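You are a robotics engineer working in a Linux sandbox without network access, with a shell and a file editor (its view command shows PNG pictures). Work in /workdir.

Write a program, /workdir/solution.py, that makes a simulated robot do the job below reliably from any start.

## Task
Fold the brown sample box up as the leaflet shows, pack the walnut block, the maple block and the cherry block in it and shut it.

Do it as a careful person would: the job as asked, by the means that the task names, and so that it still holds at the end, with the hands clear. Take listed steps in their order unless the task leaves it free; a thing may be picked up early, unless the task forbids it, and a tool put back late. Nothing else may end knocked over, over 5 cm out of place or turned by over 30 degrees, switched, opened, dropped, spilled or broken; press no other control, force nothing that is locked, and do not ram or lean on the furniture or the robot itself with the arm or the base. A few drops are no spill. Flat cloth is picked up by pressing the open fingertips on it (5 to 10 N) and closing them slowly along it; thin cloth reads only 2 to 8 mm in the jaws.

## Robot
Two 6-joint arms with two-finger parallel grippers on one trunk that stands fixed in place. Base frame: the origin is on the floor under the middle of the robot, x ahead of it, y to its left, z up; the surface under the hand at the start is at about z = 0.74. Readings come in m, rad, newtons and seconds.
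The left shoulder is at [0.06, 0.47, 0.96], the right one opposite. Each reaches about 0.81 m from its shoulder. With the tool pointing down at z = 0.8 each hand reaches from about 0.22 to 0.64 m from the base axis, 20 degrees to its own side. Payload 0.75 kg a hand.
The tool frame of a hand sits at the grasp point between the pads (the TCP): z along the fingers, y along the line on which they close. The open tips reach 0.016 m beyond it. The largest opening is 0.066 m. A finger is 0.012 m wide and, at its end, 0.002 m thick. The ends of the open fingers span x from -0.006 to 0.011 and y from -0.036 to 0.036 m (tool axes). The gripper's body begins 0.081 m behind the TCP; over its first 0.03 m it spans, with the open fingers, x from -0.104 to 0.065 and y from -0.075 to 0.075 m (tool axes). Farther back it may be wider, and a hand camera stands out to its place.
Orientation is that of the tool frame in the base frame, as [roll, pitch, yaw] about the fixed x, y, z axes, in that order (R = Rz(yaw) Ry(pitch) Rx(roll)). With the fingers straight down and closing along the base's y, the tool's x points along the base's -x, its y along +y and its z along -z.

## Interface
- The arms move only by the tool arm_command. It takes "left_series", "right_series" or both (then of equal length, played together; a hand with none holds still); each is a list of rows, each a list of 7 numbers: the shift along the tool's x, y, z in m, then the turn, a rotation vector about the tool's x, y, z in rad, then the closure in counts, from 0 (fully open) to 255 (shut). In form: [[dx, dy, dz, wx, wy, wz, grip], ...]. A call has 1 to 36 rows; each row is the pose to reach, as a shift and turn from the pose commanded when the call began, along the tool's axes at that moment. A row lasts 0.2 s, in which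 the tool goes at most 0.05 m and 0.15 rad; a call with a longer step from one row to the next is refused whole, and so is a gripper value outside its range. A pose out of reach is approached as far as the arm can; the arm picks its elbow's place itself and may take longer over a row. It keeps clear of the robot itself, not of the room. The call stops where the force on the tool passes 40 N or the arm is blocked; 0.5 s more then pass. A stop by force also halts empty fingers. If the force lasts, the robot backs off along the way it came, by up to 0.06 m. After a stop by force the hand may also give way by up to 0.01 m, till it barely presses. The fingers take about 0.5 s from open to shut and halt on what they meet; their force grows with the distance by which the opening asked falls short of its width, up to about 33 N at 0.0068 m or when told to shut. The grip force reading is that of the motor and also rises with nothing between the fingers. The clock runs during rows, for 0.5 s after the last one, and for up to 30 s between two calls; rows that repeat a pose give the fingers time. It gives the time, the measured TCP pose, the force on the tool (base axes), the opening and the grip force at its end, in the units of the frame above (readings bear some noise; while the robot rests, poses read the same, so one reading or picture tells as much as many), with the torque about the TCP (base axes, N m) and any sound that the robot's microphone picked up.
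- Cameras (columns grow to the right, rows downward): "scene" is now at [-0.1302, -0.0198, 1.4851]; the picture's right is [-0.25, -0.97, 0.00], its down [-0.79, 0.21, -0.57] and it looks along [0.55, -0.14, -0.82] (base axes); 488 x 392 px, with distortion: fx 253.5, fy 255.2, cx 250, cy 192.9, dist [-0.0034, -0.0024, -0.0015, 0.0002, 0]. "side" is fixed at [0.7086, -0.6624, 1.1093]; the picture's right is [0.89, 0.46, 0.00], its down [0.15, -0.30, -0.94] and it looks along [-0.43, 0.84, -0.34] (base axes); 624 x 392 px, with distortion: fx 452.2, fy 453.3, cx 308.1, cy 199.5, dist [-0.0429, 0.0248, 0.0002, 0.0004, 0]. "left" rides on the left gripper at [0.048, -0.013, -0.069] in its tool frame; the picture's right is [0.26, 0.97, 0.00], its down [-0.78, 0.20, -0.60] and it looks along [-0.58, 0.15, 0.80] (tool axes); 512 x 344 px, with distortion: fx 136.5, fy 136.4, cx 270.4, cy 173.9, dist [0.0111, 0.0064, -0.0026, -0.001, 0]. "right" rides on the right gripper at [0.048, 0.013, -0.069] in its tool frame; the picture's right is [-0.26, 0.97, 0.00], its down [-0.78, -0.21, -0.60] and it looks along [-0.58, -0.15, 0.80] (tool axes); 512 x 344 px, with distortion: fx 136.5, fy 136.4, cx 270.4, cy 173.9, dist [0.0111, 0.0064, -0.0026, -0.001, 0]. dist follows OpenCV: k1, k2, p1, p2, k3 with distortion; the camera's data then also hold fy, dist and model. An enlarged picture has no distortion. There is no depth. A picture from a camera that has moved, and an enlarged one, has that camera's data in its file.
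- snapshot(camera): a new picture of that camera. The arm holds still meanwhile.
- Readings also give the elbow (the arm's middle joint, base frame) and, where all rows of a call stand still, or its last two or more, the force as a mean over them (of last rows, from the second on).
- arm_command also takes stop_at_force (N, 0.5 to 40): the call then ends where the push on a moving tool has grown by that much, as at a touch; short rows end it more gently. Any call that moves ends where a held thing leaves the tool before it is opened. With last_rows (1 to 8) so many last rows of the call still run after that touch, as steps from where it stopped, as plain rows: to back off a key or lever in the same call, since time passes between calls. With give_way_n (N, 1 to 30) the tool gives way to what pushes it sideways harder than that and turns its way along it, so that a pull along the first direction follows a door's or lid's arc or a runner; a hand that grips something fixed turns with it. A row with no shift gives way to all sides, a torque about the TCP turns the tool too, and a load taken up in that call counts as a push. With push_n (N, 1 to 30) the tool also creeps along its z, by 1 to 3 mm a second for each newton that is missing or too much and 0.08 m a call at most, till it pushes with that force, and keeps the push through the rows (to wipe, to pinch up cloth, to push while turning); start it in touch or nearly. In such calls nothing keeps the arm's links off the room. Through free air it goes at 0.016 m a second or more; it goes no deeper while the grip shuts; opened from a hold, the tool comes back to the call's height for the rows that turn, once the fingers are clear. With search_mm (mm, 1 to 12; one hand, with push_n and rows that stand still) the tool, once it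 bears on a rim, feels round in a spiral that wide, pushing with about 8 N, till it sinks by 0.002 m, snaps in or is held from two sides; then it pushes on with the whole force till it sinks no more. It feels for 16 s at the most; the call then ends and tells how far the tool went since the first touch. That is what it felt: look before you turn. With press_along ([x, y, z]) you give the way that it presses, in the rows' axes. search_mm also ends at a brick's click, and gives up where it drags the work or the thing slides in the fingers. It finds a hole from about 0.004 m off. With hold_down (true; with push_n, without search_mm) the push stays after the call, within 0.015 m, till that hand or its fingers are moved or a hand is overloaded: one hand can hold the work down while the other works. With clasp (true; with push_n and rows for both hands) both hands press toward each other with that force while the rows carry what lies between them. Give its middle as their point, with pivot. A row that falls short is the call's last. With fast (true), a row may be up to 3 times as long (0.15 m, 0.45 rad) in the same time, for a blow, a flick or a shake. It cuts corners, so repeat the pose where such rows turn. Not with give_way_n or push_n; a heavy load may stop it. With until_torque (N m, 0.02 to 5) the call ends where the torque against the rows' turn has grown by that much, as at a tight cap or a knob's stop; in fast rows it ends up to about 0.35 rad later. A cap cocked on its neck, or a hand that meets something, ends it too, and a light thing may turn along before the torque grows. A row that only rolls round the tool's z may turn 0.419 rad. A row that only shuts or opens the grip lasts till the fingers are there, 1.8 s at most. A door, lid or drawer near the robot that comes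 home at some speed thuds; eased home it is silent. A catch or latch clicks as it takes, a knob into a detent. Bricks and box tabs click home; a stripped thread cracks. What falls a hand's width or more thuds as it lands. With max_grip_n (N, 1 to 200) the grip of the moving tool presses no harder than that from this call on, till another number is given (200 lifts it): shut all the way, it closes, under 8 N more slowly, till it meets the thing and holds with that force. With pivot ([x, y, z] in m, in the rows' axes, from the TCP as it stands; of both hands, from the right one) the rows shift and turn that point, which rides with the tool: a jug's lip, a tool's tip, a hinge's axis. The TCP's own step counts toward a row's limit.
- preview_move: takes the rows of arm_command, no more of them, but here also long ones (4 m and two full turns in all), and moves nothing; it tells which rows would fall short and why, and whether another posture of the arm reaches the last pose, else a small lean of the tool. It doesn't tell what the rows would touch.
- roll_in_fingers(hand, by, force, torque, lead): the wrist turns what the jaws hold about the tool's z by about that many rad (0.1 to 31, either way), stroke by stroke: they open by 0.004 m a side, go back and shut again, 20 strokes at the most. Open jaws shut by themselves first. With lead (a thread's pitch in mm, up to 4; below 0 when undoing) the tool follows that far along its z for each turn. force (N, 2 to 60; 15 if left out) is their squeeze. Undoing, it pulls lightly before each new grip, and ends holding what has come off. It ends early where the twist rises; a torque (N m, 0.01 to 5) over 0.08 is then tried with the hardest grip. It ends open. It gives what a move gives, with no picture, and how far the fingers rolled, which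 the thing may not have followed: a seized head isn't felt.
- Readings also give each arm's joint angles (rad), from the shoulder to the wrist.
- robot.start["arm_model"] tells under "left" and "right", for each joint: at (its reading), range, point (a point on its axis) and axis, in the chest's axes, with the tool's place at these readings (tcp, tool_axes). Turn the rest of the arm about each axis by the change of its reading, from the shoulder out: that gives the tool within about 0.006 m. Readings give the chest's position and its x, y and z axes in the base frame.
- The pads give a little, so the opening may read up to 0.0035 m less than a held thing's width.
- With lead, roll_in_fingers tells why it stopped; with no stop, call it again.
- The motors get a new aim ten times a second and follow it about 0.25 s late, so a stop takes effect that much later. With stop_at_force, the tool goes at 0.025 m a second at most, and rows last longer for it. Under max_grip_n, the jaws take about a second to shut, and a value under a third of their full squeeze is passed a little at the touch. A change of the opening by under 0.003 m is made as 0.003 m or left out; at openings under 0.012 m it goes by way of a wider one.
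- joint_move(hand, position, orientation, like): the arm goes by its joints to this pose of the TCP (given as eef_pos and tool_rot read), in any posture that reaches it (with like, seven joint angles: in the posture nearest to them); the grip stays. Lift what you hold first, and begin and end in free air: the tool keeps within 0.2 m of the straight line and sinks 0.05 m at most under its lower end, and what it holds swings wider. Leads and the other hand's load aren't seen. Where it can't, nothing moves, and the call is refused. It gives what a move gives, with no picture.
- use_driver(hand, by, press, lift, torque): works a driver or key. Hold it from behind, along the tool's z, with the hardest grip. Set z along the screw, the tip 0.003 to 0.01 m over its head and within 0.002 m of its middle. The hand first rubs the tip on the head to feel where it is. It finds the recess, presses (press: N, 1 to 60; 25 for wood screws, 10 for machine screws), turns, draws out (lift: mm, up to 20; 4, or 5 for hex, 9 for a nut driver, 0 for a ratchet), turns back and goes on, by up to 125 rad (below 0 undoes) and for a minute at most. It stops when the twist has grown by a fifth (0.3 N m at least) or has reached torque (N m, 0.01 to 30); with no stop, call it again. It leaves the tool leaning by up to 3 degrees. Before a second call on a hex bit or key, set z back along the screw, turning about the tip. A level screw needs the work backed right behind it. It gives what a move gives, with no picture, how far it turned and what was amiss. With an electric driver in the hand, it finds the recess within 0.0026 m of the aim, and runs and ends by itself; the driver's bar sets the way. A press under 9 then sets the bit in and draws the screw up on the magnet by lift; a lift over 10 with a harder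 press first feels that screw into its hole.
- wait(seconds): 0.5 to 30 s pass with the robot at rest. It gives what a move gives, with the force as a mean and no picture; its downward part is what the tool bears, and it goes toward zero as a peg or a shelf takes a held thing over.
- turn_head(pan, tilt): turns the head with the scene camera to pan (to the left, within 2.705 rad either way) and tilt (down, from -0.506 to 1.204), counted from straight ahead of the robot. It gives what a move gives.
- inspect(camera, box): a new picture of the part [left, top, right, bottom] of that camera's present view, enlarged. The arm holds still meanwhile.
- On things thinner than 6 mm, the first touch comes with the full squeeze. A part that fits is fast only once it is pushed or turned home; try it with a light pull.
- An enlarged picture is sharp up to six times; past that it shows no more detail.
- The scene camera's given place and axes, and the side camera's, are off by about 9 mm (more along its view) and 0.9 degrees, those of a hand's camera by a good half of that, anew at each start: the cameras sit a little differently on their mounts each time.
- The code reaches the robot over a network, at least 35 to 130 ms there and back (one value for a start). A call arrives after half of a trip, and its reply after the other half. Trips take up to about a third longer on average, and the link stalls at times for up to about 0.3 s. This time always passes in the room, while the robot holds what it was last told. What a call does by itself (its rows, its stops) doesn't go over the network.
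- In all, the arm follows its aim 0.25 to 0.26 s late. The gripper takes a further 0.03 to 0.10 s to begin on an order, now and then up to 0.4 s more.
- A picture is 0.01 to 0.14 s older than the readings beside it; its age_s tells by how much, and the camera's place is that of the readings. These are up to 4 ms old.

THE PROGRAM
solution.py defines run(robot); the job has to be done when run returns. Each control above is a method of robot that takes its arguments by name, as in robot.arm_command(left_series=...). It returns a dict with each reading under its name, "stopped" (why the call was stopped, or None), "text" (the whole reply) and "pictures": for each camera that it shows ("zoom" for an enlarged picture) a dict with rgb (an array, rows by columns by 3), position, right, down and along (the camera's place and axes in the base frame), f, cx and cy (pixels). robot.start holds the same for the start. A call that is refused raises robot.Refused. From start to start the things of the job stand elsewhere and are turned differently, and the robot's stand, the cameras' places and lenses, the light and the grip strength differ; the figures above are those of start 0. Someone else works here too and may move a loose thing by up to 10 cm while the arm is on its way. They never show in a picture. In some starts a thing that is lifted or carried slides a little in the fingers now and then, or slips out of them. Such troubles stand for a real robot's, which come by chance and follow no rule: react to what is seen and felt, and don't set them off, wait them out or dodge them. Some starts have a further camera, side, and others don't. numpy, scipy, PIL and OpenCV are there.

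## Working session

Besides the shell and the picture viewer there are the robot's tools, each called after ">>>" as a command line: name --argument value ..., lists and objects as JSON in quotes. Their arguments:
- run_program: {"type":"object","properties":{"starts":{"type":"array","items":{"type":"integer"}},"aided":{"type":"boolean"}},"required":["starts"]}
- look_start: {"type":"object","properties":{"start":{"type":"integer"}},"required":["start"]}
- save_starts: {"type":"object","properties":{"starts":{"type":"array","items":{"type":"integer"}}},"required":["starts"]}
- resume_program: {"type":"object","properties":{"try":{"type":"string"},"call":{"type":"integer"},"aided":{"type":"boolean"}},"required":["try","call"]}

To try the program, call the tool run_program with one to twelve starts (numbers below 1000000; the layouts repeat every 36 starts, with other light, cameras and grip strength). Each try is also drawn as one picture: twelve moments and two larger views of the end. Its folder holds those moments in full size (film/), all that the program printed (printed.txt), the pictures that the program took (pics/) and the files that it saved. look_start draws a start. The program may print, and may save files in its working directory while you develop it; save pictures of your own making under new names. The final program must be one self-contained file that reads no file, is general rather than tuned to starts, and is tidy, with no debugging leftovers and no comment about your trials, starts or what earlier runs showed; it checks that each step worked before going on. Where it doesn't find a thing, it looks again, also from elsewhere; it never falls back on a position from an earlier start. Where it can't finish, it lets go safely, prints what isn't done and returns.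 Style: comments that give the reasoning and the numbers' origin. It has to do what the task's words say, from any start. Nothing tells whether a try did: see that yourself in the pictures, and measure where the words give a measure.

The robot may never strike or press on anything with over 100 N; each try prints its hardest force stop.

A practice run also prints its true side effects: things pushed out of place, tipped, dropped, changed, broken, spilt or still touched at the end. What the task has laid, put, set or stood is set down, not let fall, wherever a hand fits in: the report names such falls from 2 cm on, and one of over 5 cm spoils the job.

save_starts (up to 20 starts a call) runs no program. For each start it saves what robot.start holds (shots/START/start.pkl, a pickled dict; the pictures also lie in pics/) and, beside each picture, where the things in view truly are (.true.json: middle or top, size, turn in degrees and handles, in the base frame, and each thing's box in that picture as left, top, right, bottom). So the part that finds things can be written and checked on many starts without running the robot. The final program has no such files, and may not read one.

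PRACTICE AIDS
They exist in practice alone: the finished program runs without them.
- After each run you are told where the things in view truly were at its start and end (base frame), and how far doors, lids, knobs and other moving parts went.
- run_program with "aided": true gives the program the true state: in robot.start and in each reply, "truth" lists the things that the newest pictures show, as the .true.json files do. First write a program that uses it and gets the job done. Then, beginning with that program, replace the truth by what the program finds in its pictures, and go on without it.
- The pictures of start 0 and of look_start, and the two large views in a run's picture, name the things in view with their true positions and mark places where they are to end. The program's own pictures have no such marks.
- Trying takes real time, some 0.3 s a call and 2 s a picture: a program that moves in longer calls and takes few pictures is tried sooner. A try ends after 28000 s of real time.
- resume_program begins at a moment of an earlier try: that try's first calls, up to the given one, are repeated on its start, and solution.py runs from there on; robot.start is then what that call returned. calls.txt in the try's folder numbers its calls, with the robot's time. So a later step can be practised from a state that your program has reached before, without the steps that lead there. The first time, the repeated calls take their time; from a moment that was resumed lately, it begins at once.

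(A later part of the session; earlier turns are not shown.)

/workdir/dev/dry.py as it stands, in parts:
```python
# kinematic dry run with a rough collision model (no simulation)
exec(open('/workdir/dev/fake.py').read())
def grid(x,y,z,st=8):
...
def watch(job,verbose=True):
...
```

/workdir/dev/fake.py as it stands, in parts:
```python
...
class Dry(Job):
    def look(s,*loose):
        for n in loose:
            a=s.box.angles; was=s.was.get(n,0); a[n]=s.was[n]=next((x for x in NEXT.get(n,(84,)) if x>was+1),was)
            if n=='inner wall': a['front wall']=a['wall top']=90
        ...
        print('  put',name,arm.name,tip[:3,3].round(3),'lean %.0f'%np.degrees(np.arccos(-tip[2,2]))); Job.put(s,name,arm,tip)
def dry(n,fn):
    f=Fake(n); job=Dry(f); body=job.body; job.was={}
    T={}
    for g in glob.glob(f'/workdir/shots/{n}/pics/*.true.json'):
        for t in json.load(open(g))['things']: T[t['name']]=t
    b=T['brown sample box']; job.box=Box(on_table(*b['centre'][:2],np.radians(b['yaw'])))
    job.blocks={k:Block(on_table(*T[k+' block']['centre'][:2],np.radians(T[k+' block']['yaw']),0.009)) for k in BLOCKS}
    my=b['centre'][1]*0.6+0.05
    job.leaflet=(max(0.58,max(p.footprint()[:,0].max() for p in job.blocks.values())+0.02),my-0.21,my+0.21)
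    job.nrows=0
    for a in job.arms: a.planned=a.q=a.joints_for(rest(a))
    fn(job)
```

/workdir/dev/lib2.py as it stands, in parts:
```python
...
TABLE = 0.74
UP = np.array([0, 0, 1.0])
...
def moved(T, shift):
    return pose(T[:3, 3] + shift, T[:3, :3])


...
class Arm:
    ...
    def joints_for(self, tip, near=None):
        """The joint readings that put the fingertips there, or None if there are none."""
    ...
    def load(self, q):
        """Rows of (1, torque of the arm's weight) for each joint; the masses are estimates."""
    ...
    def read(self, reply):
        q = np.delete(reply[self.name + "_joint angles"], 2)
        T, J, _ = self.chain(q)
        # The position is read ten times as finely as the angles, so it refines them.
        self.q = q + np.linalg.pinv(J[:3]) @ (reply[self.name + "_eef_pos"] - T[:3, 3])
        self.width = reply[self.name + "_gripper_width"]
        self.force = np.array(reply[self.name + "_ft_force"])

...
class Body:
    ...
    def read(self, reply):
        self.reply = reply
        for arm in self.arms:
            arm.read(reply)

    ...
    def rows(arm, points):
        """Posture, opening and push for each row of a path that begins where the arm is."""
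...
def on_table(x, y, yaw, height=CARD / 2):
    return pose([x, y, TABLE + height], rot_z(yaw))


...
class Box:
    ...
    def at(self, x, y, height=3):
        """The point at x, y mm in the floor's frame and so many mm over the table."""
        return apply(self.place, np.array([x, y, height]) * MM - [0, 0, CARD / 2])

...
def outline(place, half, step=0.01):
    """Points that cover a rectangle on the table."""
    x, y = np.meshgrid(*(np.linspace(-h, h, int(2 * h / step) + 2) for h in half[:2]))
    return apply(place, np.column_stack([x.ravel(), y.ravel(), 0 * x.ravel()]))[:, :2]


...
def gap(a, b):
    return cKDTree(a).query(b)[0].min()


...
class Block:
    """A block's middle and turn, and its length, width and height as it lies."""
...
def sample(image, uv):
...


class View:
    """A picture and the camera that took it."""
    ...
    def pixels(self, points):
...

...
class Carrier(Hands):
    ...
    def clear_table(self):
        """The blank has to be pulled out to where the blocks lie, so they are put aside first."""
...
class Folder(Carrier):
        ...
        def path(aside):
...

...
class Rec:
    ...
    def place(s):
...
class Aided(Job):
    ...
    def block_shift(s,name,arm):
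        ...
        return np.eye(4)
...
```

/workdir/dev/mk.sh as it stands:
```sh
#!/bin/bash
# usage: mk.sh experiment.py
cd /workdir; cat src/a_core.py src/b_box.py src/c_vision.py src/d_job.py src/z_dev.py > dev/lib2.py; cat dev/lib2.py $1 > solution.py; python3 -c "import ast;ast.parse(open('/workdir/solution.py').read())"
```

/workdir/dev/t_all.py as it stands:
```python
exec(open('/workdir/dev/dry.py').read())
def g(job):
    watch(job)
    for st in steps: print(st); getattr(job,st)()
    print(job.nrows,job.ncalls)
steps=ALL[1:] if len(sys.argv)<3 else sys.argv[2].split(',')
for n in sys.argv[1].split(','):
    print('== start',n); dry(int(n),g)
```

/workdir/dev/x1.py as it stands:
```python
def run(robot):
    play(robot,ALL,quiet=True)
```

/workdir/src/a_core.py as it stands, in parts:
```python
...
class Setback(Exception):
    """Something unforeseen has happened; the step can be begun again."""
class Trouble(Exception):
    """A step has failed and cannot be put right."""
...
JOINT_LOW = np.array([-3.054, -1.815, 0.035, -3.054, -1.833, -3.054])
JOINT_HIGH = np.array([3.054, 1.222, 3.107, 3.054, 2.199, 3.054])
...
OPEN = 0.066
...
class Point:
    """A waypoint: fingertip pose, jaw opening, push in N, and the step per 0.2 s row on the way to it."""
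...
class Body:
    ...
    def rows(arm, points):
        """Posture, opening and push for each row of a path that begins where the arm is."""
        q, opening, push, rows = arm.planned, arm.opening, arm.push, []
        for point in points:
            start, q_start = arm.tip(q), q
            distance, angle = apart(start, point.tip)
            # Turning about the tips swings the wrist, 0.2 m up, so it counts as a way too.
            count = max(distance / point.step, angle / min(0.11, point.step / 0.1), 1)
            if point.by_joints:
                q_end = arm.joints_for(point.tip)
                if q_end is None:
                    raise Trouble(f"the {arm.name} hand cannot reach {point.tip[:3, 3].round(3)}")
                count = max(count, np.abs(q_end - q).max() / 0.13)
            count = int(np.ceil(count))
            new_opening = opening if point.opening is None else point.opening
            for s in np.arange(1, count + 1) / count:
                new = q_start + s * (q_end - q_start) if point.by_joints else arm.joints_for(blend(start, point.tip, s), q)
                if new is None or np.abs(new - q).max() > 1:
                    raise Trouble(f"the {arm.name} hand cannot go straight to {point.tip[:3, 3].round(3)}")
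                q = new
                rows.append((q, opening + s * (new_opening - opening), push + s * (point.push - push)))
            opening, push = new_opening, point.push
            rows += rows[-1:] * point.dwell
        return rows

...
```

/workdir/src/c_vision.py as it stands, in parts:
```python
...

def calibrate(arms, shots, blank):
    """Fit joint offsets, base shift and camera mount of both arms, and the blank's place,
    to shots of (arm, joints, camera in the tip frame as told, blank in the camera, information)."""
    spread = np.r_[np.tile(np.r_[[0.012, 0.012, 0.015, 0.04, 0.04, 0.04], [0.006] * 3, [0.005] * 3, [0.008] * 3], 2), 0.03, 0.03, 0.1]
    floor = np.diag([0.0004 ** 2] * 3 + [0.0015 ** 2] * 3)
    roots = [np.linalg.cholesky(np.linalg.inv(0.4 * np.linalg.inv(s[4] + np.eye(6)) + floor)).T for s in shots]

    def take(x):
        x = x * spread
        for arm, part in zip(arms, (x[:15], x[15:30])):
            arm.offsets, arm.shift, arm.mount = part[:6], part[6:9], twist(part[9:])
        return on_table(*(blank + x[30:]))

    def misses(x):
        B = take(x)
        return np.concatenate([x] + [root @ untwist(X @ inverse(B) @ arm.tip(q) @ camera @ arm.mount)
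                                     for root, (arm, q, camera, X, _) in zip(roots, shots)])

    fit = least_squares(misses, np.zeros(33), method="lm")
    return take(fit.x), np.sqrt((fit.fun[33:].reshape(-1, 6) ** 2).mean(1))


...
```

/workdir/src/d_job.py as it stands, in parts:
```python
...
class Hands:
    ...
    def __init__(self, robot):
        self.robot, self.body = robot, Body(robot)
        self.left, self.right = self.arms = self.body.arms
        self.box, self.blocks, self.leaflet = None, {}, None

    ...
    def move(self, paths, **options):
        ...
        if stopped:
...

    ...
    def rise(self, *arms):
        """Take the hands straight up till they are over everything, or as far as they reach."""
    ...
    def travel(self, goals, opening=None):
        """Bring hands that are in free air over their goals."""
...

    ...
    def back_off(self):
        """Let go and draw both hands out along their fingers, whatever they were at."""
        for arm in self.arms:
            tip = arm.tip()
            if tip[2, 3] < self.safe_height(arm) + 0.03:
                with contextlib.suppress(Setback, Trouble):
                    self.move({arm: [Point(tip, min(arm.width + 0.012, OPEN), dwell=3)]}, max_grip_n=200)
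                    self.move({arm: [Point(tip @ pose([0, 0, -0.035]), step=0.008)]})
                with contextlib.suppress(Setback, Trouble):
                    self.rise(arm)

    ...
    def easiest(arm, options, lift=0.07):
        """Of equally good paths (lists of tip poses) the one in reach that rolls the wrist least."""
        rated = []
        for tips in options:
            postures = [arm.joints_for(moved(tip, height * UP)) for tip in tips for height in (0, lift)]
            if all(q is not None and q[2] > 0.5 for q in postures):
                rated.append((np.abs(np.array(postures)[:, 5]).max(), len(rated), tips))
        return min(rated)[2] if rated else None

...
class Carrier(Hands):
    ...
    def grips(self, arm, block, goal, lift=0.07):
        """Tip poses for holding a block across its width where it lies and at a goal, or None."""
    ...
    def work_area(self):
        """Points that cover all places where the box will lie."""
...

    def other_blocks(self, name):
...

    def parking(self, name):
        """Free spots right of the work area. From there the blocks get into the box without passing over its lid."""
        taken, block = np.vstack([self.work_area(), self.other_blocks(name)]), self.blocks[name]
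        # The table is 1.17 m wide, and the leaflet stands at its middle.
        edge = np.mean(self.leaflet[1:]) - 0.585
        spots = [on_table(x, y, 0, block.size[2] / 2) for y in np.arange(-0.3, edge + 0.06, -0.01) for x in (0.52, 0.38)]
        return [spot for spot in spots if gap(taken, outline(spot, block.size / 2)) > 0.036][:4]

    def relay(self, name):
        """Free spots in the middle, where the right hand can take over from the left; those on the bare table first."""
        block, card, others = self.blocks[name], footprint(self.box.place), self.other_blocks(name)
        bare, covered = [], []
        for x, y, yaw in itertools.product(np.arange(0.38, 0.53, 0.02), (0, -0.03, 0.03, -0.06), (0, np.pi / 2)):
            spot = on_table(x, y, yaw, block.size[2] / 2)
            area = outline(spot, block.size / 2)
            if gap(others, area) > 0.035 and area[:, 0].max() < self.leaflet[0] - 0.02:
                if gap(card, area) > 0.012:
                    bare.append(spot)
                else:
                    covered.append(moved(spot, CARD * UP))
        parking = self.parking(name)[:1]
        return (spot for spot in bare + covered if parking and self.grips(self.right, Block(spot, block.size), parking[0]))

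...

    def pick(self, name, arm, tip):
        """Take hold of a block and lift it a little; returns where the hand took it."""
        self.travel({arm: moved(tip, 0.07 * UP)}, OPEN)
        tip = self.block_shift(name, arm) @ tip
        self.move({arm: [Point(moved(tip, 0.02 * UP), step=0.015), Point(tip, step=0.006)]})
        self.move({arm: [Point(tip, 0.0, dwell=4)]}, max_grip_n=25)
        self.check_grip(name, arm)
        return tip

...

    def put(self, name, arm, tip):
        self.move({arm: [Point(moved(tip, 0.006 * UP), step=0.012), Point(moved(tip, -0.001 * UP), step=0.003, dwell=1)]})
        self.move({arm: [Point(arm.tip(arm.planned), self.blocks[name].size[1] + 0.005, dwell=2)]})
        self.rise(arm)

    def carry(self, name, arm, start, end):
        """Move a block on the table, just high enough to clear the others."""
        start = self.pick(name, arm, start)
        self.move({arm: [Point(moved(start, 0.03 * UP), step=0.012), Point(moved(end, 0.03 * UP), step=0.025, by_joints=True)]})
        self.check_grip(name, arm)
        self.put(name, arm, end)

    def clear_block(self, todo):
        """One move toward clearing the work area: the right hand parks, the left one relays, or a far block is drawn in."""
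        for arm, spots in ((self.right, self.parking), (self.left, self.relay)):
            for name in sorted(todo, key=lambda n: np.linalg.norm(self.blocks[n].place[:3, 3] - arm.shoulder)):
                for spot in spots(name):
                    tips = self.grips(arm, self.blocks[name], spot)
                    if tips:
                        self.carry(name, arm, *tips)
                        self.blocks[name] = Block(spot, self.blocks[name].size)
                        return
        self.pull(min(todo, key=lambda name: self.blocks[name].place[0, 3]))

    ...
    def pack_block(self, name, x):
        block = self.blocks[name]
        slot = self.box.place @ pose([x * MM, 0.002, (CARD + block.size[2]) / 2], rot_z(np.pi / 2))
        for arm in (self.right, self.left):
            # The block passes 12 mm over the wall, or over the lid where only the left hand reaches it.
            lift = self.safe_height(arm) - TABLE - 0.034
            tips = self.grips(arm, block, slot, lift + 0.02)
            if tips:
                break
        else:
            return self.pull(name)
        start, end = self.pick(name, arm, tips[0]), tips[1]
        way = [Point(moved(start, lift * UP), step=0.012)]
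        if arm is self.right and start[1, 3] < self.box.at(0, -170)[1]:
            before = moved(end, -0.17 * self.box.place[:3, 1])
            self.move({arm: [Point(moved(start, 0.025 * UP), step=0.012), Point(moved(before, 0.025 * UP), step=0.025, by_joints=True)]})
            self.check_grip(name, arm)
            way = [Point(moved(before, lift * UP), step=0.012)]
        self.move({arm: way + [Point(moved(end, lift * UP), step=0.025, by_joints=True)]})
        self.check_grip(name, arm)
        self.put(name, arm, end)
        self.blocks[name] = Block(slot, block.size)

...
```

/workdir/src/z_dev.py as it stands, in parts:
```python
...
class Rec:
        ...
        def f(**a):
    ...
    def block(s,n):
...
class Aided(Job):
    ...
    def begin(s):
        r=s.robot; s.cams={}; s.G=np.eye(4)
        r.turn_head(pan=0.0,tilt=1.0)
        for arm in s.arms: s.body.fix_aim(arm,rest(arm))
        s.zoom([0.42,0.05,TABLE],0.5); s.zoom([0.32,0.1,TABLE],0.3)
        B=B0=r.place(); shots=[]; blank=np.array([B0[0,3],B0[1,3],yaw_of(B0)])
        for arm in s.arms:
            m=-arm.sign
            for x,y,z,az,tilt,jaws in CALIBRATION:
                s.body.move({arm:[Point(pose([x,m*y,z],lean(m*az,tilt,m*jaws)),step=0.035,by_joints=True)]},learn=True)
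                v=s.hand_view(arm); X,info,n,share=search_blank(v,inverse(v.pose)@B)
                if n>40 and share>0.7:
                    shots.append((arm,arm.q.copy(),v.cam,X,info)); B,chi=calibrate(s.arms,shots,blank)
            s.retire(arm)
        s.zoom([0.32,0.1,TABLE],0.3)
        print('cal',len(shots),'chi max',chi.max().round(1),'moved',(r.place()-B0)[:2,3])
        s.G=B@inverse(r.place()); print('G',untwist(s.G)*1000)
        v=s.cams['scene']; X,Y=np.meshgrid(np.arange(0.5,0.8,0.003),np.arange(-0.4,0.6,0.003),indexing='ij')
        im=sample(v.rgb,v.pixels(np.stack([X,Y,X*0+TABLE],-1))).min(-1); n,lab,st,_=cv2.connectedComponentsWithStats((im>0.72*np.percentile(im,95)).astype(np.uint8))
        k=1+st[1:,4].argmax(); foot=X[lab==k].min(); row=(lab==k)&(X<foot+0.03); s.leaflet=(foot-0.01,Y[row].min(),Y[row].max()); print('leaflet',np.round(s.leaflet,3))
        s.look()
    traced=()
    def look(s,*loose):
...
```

View /workdir/m.png

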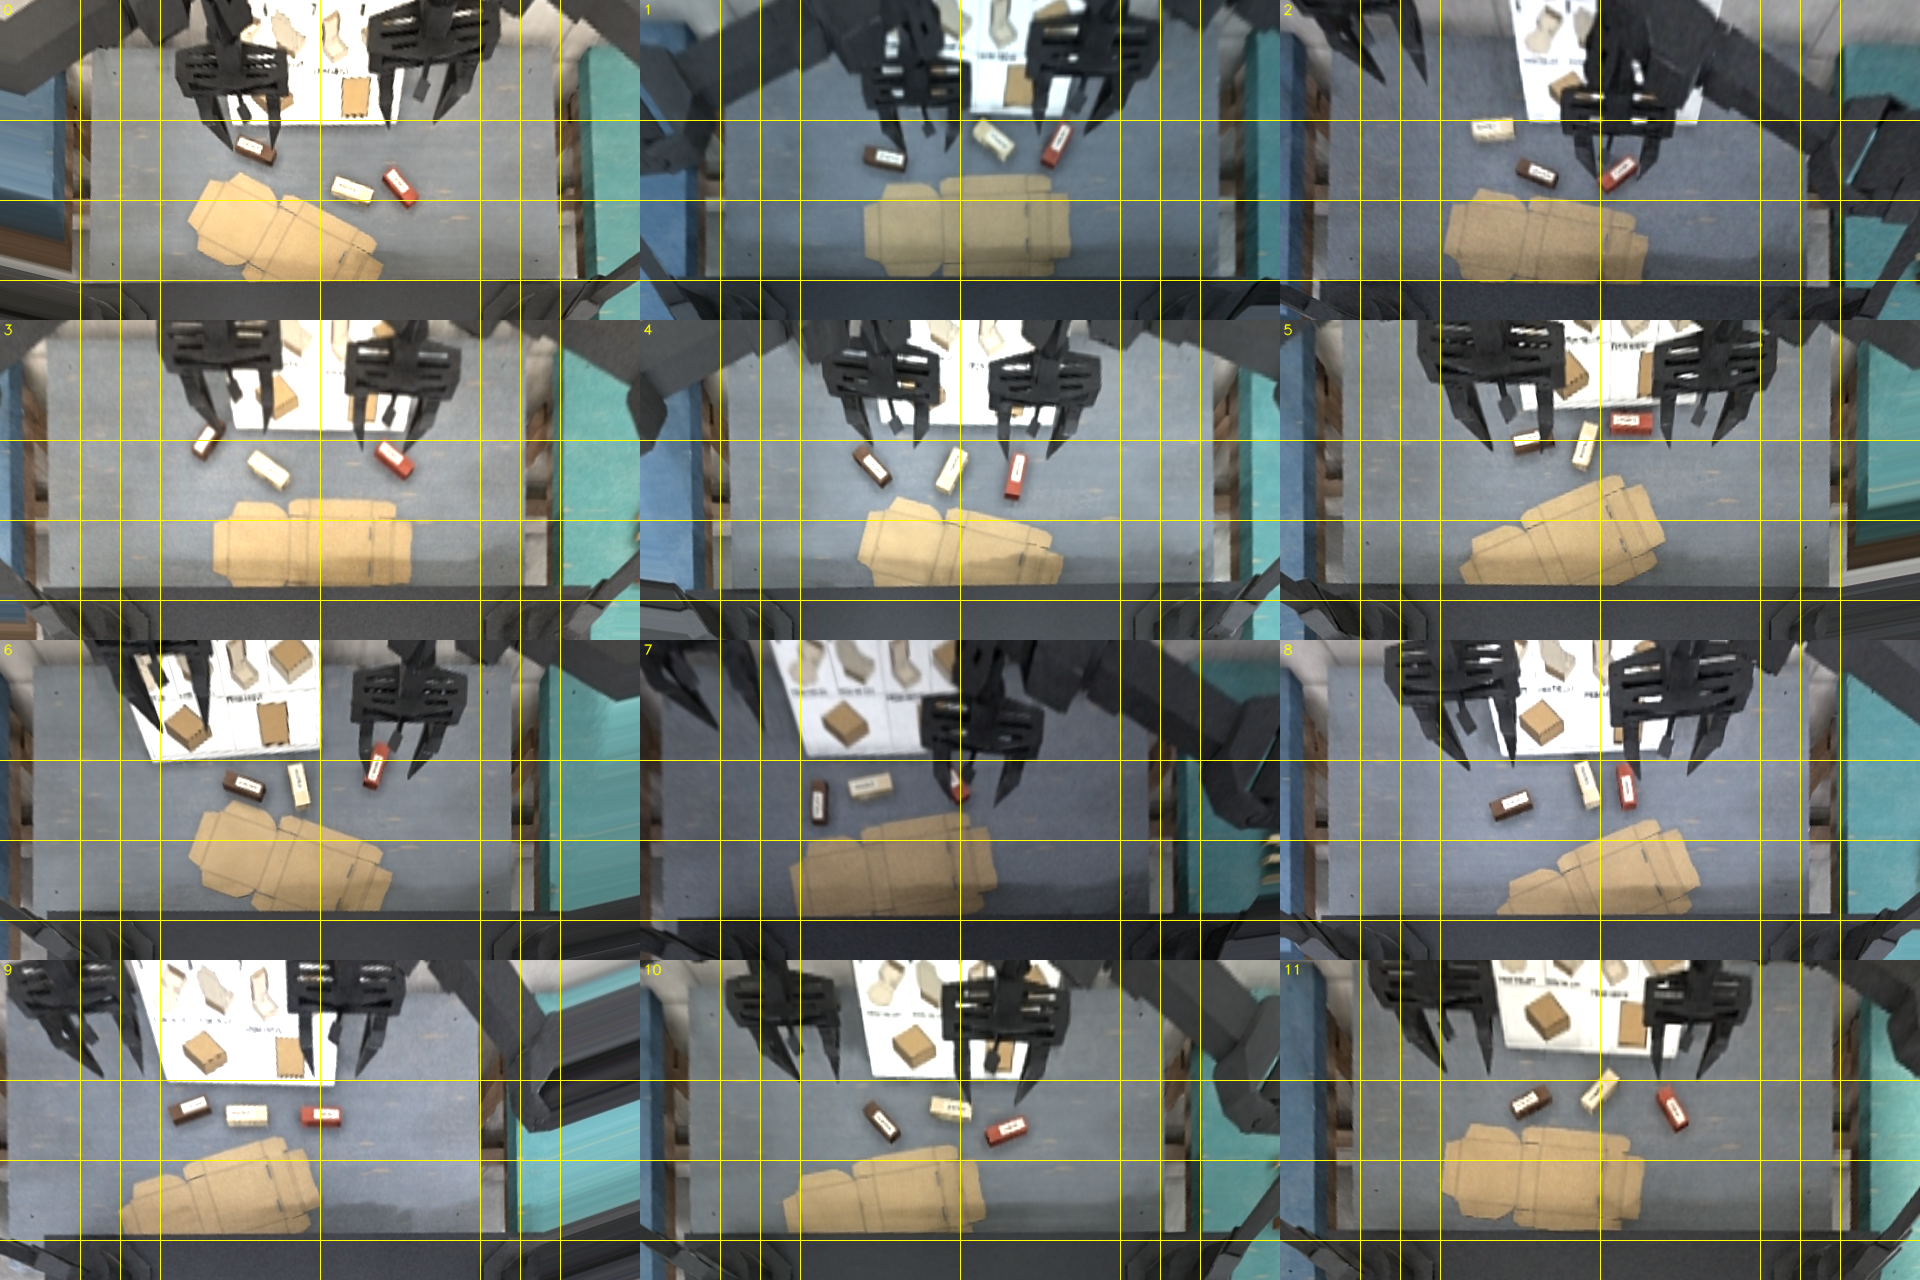

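```bash
cd /workdir && cat > /tmp/a.py <<'E'
import sys,pickle
sys.path.insert(0,'dev')
from lib2 import *
for n in range(12):
    st=pickle.load(open(f'shots/{n}/start.pkl','rb')); v=View(st['pictures']['scene'])
    ys=np.arange(-0.28,-0.66,-0.005)
    X,Y=np.meshgrid(np.arange(0.28,0.56,0.005),ys,indexing='ij')
    im=np.log(sample(v.rgb,v.pixels(np.stack([X,Y,X*0+TABLE],-1)))+5)
    d=np.median(np.abs(im[:,3:]-im[:,:-3]).max(-1),0)
    k=np.argmax(d>0.12)
    print(n,round(ys[k+2],3),'before',d[:max(k-2,1)].max().round(2),d[k-2:k+5].round(2))
E
python3 /tmp/a.py
```

```text
0 -0.59 before 0.02 [0.03 0.07 0.36 0.41 0.23 0.13 0.07]
1 -0.64 before 0.05 [0.02 0.03 0.13 0.27 0.29]
2 -0.515 before 0.06 [0.05 0.1  0.19 0.36 0.26 0.13 0.09]
3 -0.51 before 0.03 [0.03 0.07 0.3  0.35 0.31 0.16 0.05]
4 -0.63 before 0.02 [0.02 0.06 0.26 0.33 0.3  0.12 0.05]
5 -0.57 before 0.03 [0.03 0.05 0.36 0.36 0.32 0.11 0.04]
6 -0.475 before 0.02 [0.02 0.08 0.41 0.49 0.38 0.14 0.07]
7 -0.465 before 0.04 [0.03 0.04 0.14 0.34 0.37 0.26 0.12]
8 -0.52 before 0.04 [0.02 0.09 0.38 0.38 0.33 0.16 0.06]
9 -0.395 before 0.03 [0.02 0.05 0.51 0.76 0.71 0.21 0.06]
10 -0.505 before 0.03 [0.02 0.04 0.18 0.35 0.39 0.29 0.09]
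11 -0.575 before 0.03 [0.03 0.03 0.15 0.33 0.35 0.18 0.08]
```

```bash
cd /workdir && python3 - <<'E'
import re
p='src/d_job.py'; s=open(p).read()
s=s.replace('''        taken, block = np.vstack([self.work_area(), self.other_blocks(name)]), self.blocks[name]
        # The table is 1.17 m wide, and the leaflet stands at its middle.
        edge = np.mean(self.leaflet[1:]) - 0.585
        spots = [on_table(x, y, 0, block.size[2] / 2) for y in np.arange(-0.3, edge + 0.06, -0.01) for x in (0.52, 0.38)]
        return [spot for spot in spots if gap(taken, outline(spot, block.size / 2)) > 0.036][:4]
''','''        area, others, block, spots = self.work_area(), self.other_blocks(name), self.blocks[name], []
        for x in (0.53, 0.40, 0.66, 0.27, 0.57):
            for y in np.arange(-0.3, self.table_edge + 0.04, -0.01):
                spot = on_table(x, y, 0, block.size[2] / 2)
                # An open finger needs 36 mm beside a block.
                ground = np.vstack([outline(spot, block.size / 2), outline(spot, (0.02, 0.03))])
                if gap(area, outline(spot, block.size / 2)) > 0.036 and gap(others, ground) > 0.024:
                    spots.append((round(y + 0.1 * abs(x - 0.47), 2), spot))
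                    break
        return [spot for y, spot in sorted(spots, key=lambda s: s[0] < -0.38)]
''')
s=s.replace('''        parking = self.parking(name)[:1]
        return (spot for spot in bare + covered if parking and self.grips(self.right, Block(spot, block.size), parking[0]))''','''        parking = self.parking(name)
        return (spot for spot in bare + covered if any(self.grips(self.right, Block(spot, block.size), end) for end in parking))''')
s=s.replace("if all(q is not None and q[2] > 0.5 for q in postures):","if all(q is not None and q[2] > 0.5 and q[4] > 0.3 for q in postures):")
s=s.replace("self.box, self.blocks, self.leaflet = None, {}, None","self.box, self.blocks, self.leaflet, self.table_edge = None, {}, None, None")
s=s.replace("spots.append((round(y + 0.1 * abs(x - 0.47), 2), spot))","spots.append(spot)").replace("return [spot for y, spot in sorted(spots, key=lambda s: s[0] < -0.38)]","return sorted(spots, key=lambda spot: spot[1, 3] < -0.38)")
open(p,'w').write(s)
p='src/c_vision.py'; s=open(p).read()
s=s.replace('''def calibrate(''','''def table_map(view, xs, ys):
    """The picture redrawn on the table's plane: colours and points, with x down the rows."""
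    x, y = np.meshgrid(xs, ys, indexing="ij")
    points = np.stack([x, y, np.full_like(x, TABLE)], -1)
    return sample(view.rgb, view.pixels(points)), points


def find_table_edge(view):
    """The y at which the table ends on the right: the first step in colour that runs all along x."""
    ys = np.arange(-0.28, -0.55, -0.005)
    colours = np.log(table_map(view, np.arange(0.28, 0.56, 0.005), ys)[0] + 5)
    # The bare top's grain makes steps of up to 0.06, its edge one of over 0.25.
    steps = np.median(np.abs(colours[:, 3:] - colours[:, :-3]).max(-1), 0)
    return ys[np.argmax(np.r_[steps > 0.12, True]) + 2]


def find_leaflet(view):
    """The x of the leaflet's foot and the y of its two ends: it is the largest white thing."""
    colours, points = table_map(view, np.arange(0.5, 0.8, 0.003), np.arange(-0.5, 0.7, 0.003))
    white = colours.min(-1)
    _, labels, stats, _ = cv2.connectedComponentsWithStats(np.uint8(white > 0.72 * np.percentile(white, 95)))
    sheet = points[labels == 1 + stats[1:, cv2.CC_STAT_AREA].argmax()]
    foot = sheet[sheet[:, 0] < sheet[:, 0].min() + 0.03]
    return foot[:, 0].min() - 0.01, foot[:, 1].min(), foot[:, 1].max()


def calibrate(''')
open(p,'w').write(s)
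p='src/z_dev.py'; s=open(p).read()
i=s.index("        v=s.cams['scene']; X,Y=np.meshgrid"); j=s.index("        s.look()\n    traced")
s=s[:i]+"        v=s.cams['scene']; s.leaflet=find_leaflet(v); s.table_edge=find_table_edge(v); print('leaflet',np.round(s.leaflet,3),'edge %.3f'%s.table_edge)\n"+s[j:]
open(p,'w').write(s)
p='dev/fake.py'; s=open(p).read()
i=s.index("    my=b['centre']"); j=s.index("    job.nrows=0")
s=s[:i]+"""    job.leaflet=LEAF[n]; job.table_edge=find_table_edge(View(f.start['pictures']['scene']))
"""+s[j:]
s=s.replace("def dry(n,fn):","LEAF=[(.58,-.2,.22),(.6,-.26,.16),(.58,-.24,.18),(.62,-.21,.21),(.63,-.23,.19),(.66,-.23,.19),(.59,0,.42),(.6,-.04,.38),(.61,-.16,.26),(.58,-.04,.38),(.6,-.2,.22),(.65,-.19,.23)]\ndef dry(n,fn):")
open(p,'w').write(s)
E
dev/mk.sh dev/x1.py && time python3 dev/t_all.py 0,1,2,3,4,5,6,7,8,9,10,11 clear_table 2>&1 | grep -v "hands\|^clear" | tr '\n' ';' | sed 's/== /\n/g; s/  put //g; s/ *0\.7[45][0-9]* *\]/]/g; s/lean /L/g; s/right/R/g; s/left/L/g'
```

```text
start 0;cherry R [ 0.53  -0.34] L0;maple R [ 0.4   -0.35] L0;  pull walnut;walnut L [ 0.46  -0.03] L20;walnut R [ 0.27  -0.35] L0;303 37;
start 1;cherry R [ 0.53  -0.34] L0;maple R [ 0.4   -0.35] L10;walnut L [0.5   0.] L20;walnut R [ 0.27  -0.35] L20;254 32;
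start 2;walnut L [0.38 0.] L0;walnut R [ 0.53  -0.34] L0;maple L [0.38 0.] L0;maple R [ 0.4   -0.35] L0;cherry L [ 0.44 -0.06] L25;cherry R [ 0.27  -0.35] L0;427 48;
start 3;cherry R [ 0.53  -0.34] L0;walnut L [ 0.48 -0.03] L25;walnut R [ 0.4   -0.35] L5;maple L [0.48  0.] L15;maple R [ 0.27  -0.35] L15;336 40;
start 4;cherry R [ 0.53  -0.34] L0;walnut L [0.38 0.] L0;walnut R [ 0.4   -0.35] L0;maple L [ 0.44  -0.06] L20;maple R [ 0.27  -0.35] L0;378 40;
start 5;walnut L [0.38 0.] L0;walnut R [ 0.53  -0.34] L0;maple L [0.38  0.] L20;maple R [ 0.4   -0.35] L0;  pull cherry;cherry R [ 0.27  -0.35] L15;401 45;
start 6;cherry R [ 0.53  -0.34] L10;walnut L [0.38 0.] L0;walnut R [ 0.4   -0.35] L0;maple L [ 0.48 -0.03] L25;maple R [ 0.66  -0.3] L10;349 40;
start 7;cherry R [ 0.53 -0.34] L25;walnut L [0.52 0.] L30;walnut R [ 0.4  -0.35] L30;maple L [0.52 0.] L30;maple R [ 0.66 -0.3] L30;387 40;
start 8;cherry R [ 0.53  -0.34] L10;walnut L [0.38 0.] L0;walnut R [ 0.4   -0.35] L0;  pull maple;maple L [0.46  0.] L10;maple R [ 0.66  -0.3] L10;382 45;
start 9;cherry R [ 0.53  -0.34] L20;walnut L [ 0.38 -0.06] L25;walnut R [ 0.4   -0.35] L0;maple L [ 0.38  -0.06] L15;maple R [ 0.66  -0.3] L10;351 40;
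start 10;cherry R [ 0.53  -0.34] L0;maple R [ 0.4  -0.35] L30;walnut L [ 0.46 -0.06] L25;Traceback (most recent call last):;  File "/workdir/dev/t_all.py", line 8, in <module>;    print('
start',n); dry(int(n),g);                         ~~~^^^^^^^^^^;  File "<string>", line 34, in dry;  File "/workdir/dev/t_all.py", line 4, in g;    for st in steps: print(st); getattr(job,st)();                                ~~~~~~~~~~~~~~~^^;  File "<string>", line 877, in clear_table;  File "<string>", line 720, in attempt;  File "<string>", line 877, in <lambda>;  File "<string>", line 863, in clear_block;  File "<string>", line 854, in carry;  File "<string>", line 22, in put;  File "<string>", line 845, in put;  File "<string>", line 662, in move;  File "<string>", line 21, in move;  File "<string>", line 262, in rows;Trouble: the L hand cannot go straight to [ 0.46  -0.06];
real	0m34.737s
user	0m33.992s
sys	0m0.221s
```

```bash
cd /workdir && python3 - <<'E'
p='src/d_job.py'; s=open(p).read()
s=s.replace("return sorted(spots, key=lambda spot: spot[1, 3] < -0.38)","return spots")
s=s.replace("for x in (0.53, 0.40, 0.66, 0.27, 0.57):\n            for y in np.arange(-0.3, self.table_edge + 0.04, -0.01):","for x in (0.40, 0.53, 0.66, 0.27, 0.57):\n            for y in np.arange(-0.3, max(self.table_edge + 0.04, -0.435), -0.01):")
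s=s.replace("outline(spot, (0.02, 0.03))","outline(spot, (0.02, 0.032))")
s=s.replace("if all(q is not None and q[2] > 0.5 and q[4] > 0.3 for q in postures):","if all(q is not None and q[2] > 0.5 and q[4] > 0.3 and np.abs(q).max() < 2.85 for q in postures):")
open(p,'w').write(s)
E
dev/mk.sh dev/x1.py && time python3 dev/t_all.py 0,1,2,3,4,5,6,7,8,9,10,11 clear_table 2>&1 | grep -v "hands\|^clear" | tr '\n' ';' | sed 's/== /\n/g; s/  put //g; s/ *0\.7[45][0-9]* *\]/]/g; s/lean /L/g; s/right/R/g; s/left/L/g' | cut -c1-400
```

```text
start 0;cherry R [ 0.4   -0.35] L0;maple R [ 0.4   -0.43] L0;  pull walnut;walnut L [ 0.46  -0.03] L20;walnut R [ 0.53  -0.34] L0;307 37;
start 1;cherry R [ 0.4   -0.35] L0;maple R [ 0.4   -0.43] L10;walnut L [0.5   0.] L20;walnut R [ 0.53  -0.34] L20;257 32;
start 2;walnut L [0.38 0.] L0;walnut R [ 0.4   -0.35] L0;maple L [0.38 0.] L0;maple R [ 0.4   -0.43] L0;cherry L [ 0.44 -0.06] L25;cherry R [ 0.53  -0.34] L0;429 48;
start 3;cherry R [ 0.4   -0.35] L0;walnut L [ 0.48 -0.03] L25;walnut R [ 0.4   -0.43] L5;maple L [0.48  0.] L15;maple R [ 0.53  -0.34] L15;336 40;
start 4;cherry R [ 0.4   -0.35] L0;walnut L [0.38 0.] L0;walnut R [ 0.4   -0.43] L0;maple L [ 0.44  -0.06] L20;maple R [ 0.53  -0.34] L0;381 40;
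start 5;walnut L [0.38 0.] L0;walnut R [ 0.4   -0.35] L0;maple L [0.38  0.] L20;maple R [ 0.4   -0.43] L0;  pull cherry;cherry R [ 0.53  -0.34] L15;403 45;
start 6;cherry R [ 0.4   -0.35] L10;walnut L [0.38 0.] L0;walnut R [ 0.4   -0.43] L0;maple L [ 0.48 -0.03] L25;maple R [ 0.53  -0.34] L5;354 40;
start 7;cherry R [ 0.4  -0.35] L25;walnut L [0.38 0.] L0;walnut R [ 0.53  -0.34] L0;maple L [0.52 0.] L30;maple R [ 0.53 -0.42] L30;357 40;
start 8;cherry R [ 0.4   -0.35] L10;walnut L [0.38 0.] L0;walnut R [ 0.4   -0.43] L0;  pull maple;maple L [0.46  0.] L10;maple R [ 0.53  -0.34] L10;382 45;
start 9;cherry R [ 0.4   -0.35] L20;walnut L [ 0.38 -0.06] L25;walnut R [ 0.53  -0.34] L0;maple L [ 0.38  -0.06] L15;maple R [ 0.66  -0.3] L10;355 40;
start 10;cherry R [ 0.4   -0.35] L0;maple R [ 0.4  -0.43] L30;walnut L [ 0.46 -0.06] L25;Traceback (most recent call last):;  File "/workdir/dev/t_all.py", line 8, in <module>;    print('
start',n); dry(int(n),g);                         ~~~^^^^^^^^^^;  File "<string>", line 34, in dry;  File "/workdir/dev/t_all.py", line 4, in g;    for st in steps: print(st); getattr(job,st)();                                ~~~~~~~~~~~~~~~^^;  File "<string>", line 877, in clear_table;  File "<string>", line 720, in attempt;  File "<string>", line 877, in <lambda>;  File "<string>", line 863, in
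real	0m29.791s
user	0m28.907s
sys	0m0.174s
```

```bash
cd /workdir && cat > /tmp/a.py <<'E'
exec(open('/workdir/dev/dry.py').read())
def g(job):
    watch(job,False)
    op=job.put
    def put(name,arm,tip):
        print(arm.q.round(2),[None if q is None else q.round(2) for q in [arm.joints_for(moved(tip,h*UP),arm.q) for h in (0.07,0.03,0.015,0.006,0,-0.001)]]); op(name,arm,tip)
    job.put=put
    job.clear_table()
dry(10,g)
E
python3 /tmp/a.py 2>&1 | grep -A1 "^\[" | tail -4 | cut -c1-500
```

```text
[0.09 0.64 1.65 0.05 1.37 0.07] [array([0.09, 0.56, 1.64, 0.04, 1.46, 0.07]), array([0.09, 0.64, 1.65, 0.05, 1.37, 0.07]), array([0.09, 0.68, 1.65, 0.05, 1.33, 0.07]), array([0.09, 0.7 , 1.65, 0.05, 1.32, 0.07]), array([0.09, 0.71, 1.65, 0.05, 1.3 , 0.06]), array([0.09, 0.71, 1.65, 0.05, 1.3 , 0.06])]
  put maple right [ 0.4  -0.43  0.75] lean 30
[0.83 1.14 0.62 0.33 1.07 2.29] [array([0.83, 1.09, 0.58, 0.32, 1.15, 2.32]), array([0.83, 1.14, 0.62, 0.33, 1.07, 2.29]), array([0.83, 1.16, 0.62, 0.34, 1.05, 2.28]), array([0.83, 1.18, 0.62, 0.34, 1.03, 2.27]), array([0.83, 1.19, 0.62, 0.34, 1.03, 2.27]), None]
  put walnut left [ 0.46 -0.06  0.75] lean 25
```

```bash
cd /workdir && python3 - <<'E'
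p='src/d_job.py'; s=open(p).read()
s=s.replace("if all(q is not None and q[2] > 0.5 and q[4] > 0.3 and np.abs(q).max() < 2.85 for q in postures):","if all(q is not None and q[2] > 0.5 and q[4] > 0.3 and np.minimum(q - JOINT_LOW, JOINT_HIGH - q).min() > 0.06\n                   for q in postures):")
old=s[s.index("    def pick(self, name, arm, tip):"):s.index("    def put(self, name, arm, tip):")]
new='''    @contextlib.contextmanager
    def holding(self, name, arm, tip):
        """Take hold of a block for what follows; after a setback it is put back where it was."""
        self.travel({arm: moved(tip, 0.07 * UP)}, OPEN)
        tip = self.block_shift(name, arm) @ tip
        self.move({arm: [Point(moved(tip, 0.02 * UP), step=0.015), Point(tip, step=0.006)]})
        self.move({arm: [Point(tip, 0.0, dwell=4)]}, max_grip_n=25)
        self.check_grip(name, arm)
        try:
            yield tip
        except Setback:
            with contextlib.suppress(Setback):
                self.check_grip(name, arm)
                self.rise(arm)
                self.travel({arm: tip})
                self.put(name, arm, tip)
            raise

    def check_grip(self, name, arm):
        if abs(arm.width + 0.001 - self.blocks[name].size[1]) > 0.005:
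            raise Setback(f"the {name} block is not in the fingers")

'''
s=s.replace(old,new)
old=s[s.index("        start = self.pick(name, arm, start)\n"):s.index("    def clear_block(")]
new='''        with self.holding(name, arm, start) as start:
            self.move({arm: [Point(moved(start, 0.03 * UP), step=0.012), Point(moved(end, 0.03 * UP), step=0.025, by_joints=True)]})
            self.check_grip(name, arm)
            self.put(name, arm, end)

'''
s=s.replace(old,new)
old=s[s.index("        start, end = self.pick(name, arm, tips[0]), tips[1]\n"):s.index("        self.blocks[name] = Block(slot, block.size)")]
new='''        end = tips[1]
        with self.holding(name, arm, tips[0]) as start:
            if arm is self.right and start[1, 3] < self.box.at(0, -170)[1]:
                # It stays low for as long as it can, in case it slips.
                before = moved(end, -0.17 * self.box.place[:3, 1])
                self.move({arm: [Point(moved(start, 0.025 * UP), step=0.012), Point(moved(before, 0.025 * UP), step=0.025, by_joints=True)]})
                self.check_grip(name, arm)
                start = before
            self.move({arm: [Point(moved(start, lift * UP), step=0.012), Point(moved(end, lift * UP), step=0.025, by_joints=True)]})
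            self.check_grip(name, arm)
            self.put(name, arm, end)
'''
s=s.replace(old,new)
s=s.replace('''                with contextlib.suppress(Setback, Trouble):''','''                with contextlib.suppress(Setback):''')
open(p,'w').write(s)
p='src/a_core.py'; s=open(p).read()
s=s.replace('raise Trouble(f"the {arm.name} hand cannot reach','raise Setback(f"the {arm.name} hand cannot reach').replace('raise Trouble(f"the {arm.name} hand cannot go straight','raise Setback(f"the {arm.name} hand cannot go straight')
open(p,'w').write(s)
E
dev/mk.sh dev/x1.py && time python3 dev/t_all.py 0,1,2,3,4,5,6,7,8,9,10,11 clear_table,far_side,pack 2>&1 | grep -v "hands\|^clear" | tr '\n' ';' | sed 's/== /\n/g; s/  put //g; s/ *0\.7[45][0-9]* *\]/]/g; s/lean /L/g; s/right/R/g; s/left/L/g; s/  */ /g' | cut -c1-400
```

```text
start 0;cherry R [ 0.4 -0.35] L0;maple R [ 0.4 -0.43] L0; pull walnut;walnut L [ 0.46 -0.03] L20;walnut R [ 0.53 -0.34] L5;far_side;pack;walnut R [ 0.433 -0.106] L0;maple R [ 0.347 -0.106] L0;cherry R [ 0.39 -0.106] L0;855 91;
start 1;cherry R [ 0.4 -0.35] L0;maple R [ 0.4 -0.43] L10;walnut L [0.5 0.] L25;walnut R [ 0.53 -0.34] L25;far_side;pack;walnut R [ 0.433 -0.106] L0;maple R [ 0.347 -0.106] L0;cherry R [ 0.39 -0.106] L0;793 86;
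start 2;walnut L [0.38 0.] L0;walnut R [ 0.4 -0.35] L0;maple L [0.38 0.] L0;maple R [ 0.4 -0.43] L0;cherry L [ 0.44 -0.06] L25;cherry R [ 0.53 -0.34] L0;far_side;pack;walnut R [ 0.433 -0.106] L0;maple R [ 0.347 -0.106] L0;cherry R [ 0.39 -0.106] L0;985 102;
start 3;cherry R [ 0.4 -0.35] L0;walnut L [ 0.48 -0.03] L25;walnut R [ 0.4 -0.43] L10;maple L [0.48 0.] L15;maple R [ 0.53 -0.34] L15;far_side;pack;walnut R [ 0.433 -0.106] L0;maple R [ 0.347 -0.106] L0;cherry R [ 0.39 -0.106] L0;865 94;
start 4;cherry R [ 0.4 -0.35] L0;walnut L [0.38 0.] L0;walnut R [ 0.4 -0.43] L0;maple L [ 0.44 -0.06] L25;maple R [ 0.53 -0.34] L0;far_side;pack;walnut R [ 0.433 -0.106] L0;maple R [ 0.347 -0.106] L0;cherry R [ 0.39 -0.106] L0;882 94;
start 5;walnut L [0.38 0.] L0;walnut R [ 0.4 -0.35] L0;maple L [0.38 0.] L25;maple R [ 0.4 -0.43] L0; pull cherry;cherry R [ 0.53 -0.34] L15;far_side;pack;walnut R [ 0.433 -0.106] L0;maple R [ 0.347 -0.106] L0;cherry R [ 0.39 -0.106] L0;969 99;
start 6;cherry R [ 0.4 -0.35] L10;walnut L [0.38 0.] L0;walnut R [ 0.4 -0.43] L0;maple L [ 0.48 -0.03] L25;maple R [ 0.53 -0.34] L10;far_side;pack;walnut R [ 0.433 -0.106] L0;maple R [ 0.347 -0.106] L0;cherry R [ 0.39 -0.106] L0;927 94;
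start 7;cherry R [ 0.4 -0.35] L25;walnut L [0.38 0.] L0;walnut R [ 0.53 -0.34] L0;maple L [0.52 0.] L30;maple R [ 0.53 -0.42] L30;far_side;pack;walnut R [ 0.433 -0.106] L0;maple R [ 0.347 -0.106] L0;cherry R [ 0.39 -0.106] L0;921 94;
start 8;cherry R [ 0.4 -0.35] L10;walnut L [0.38 0.] L0;walnut R [ 0.4 -0.43] L0; pull maple;maple L [0.46 0.] L10;maple R [ 0.53 -0.34] L10;far_side;pack;walnut R [ 0.433 -0.106] L0;maple R [ 0.347 -0.106] L0;cherry R [ 0.39 -0.106] L0;935 99;
start 9;cherry R [ 0.4 -0.35] L20;walnut L [ 0.38 -0.06] L25;walnut R [ 0.53 -0.34] L0;maple L [ 0.38 -0.06] L15;maple R [ 0.66 -0.3] L10;far_side;pack;walnut R [ 0.433 -0.106] L0;maple R [ 0.347 -0.106] L10;cherry R [ 0.39 -0.106] L0;948 94;
start 10;cherry R [ 0.4 -0.35] L0;maple R [ 0.4 -0.43] L30;walnut L [ 0.46 -0.06] L30;walnut R [ 0.53 -0.34] L0;far_side;pack;walnut R [ 0.433 -0.106] L0;maple R [ 0.347 -0.106] L0;cherry R [ 0.39 -0.106] L0;859 86;
start 11;cherry R [ 0.4 -0.35] L0;walnut L [0.38 0.] L0;walnut R [ 0.4 -0.43] L0;maple L [0.5 0.] L30;maple R [ 0.53 -0.34] L25;far_side;pack;walnut R [ 0.433 -0.106] L0;maple R [ 0.347 -0.106] L0;cherry R [ 0.39 -0.106] L0;879 94;
real	1m0.520s
user	0m58.142s
sys	0m0.256s
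```

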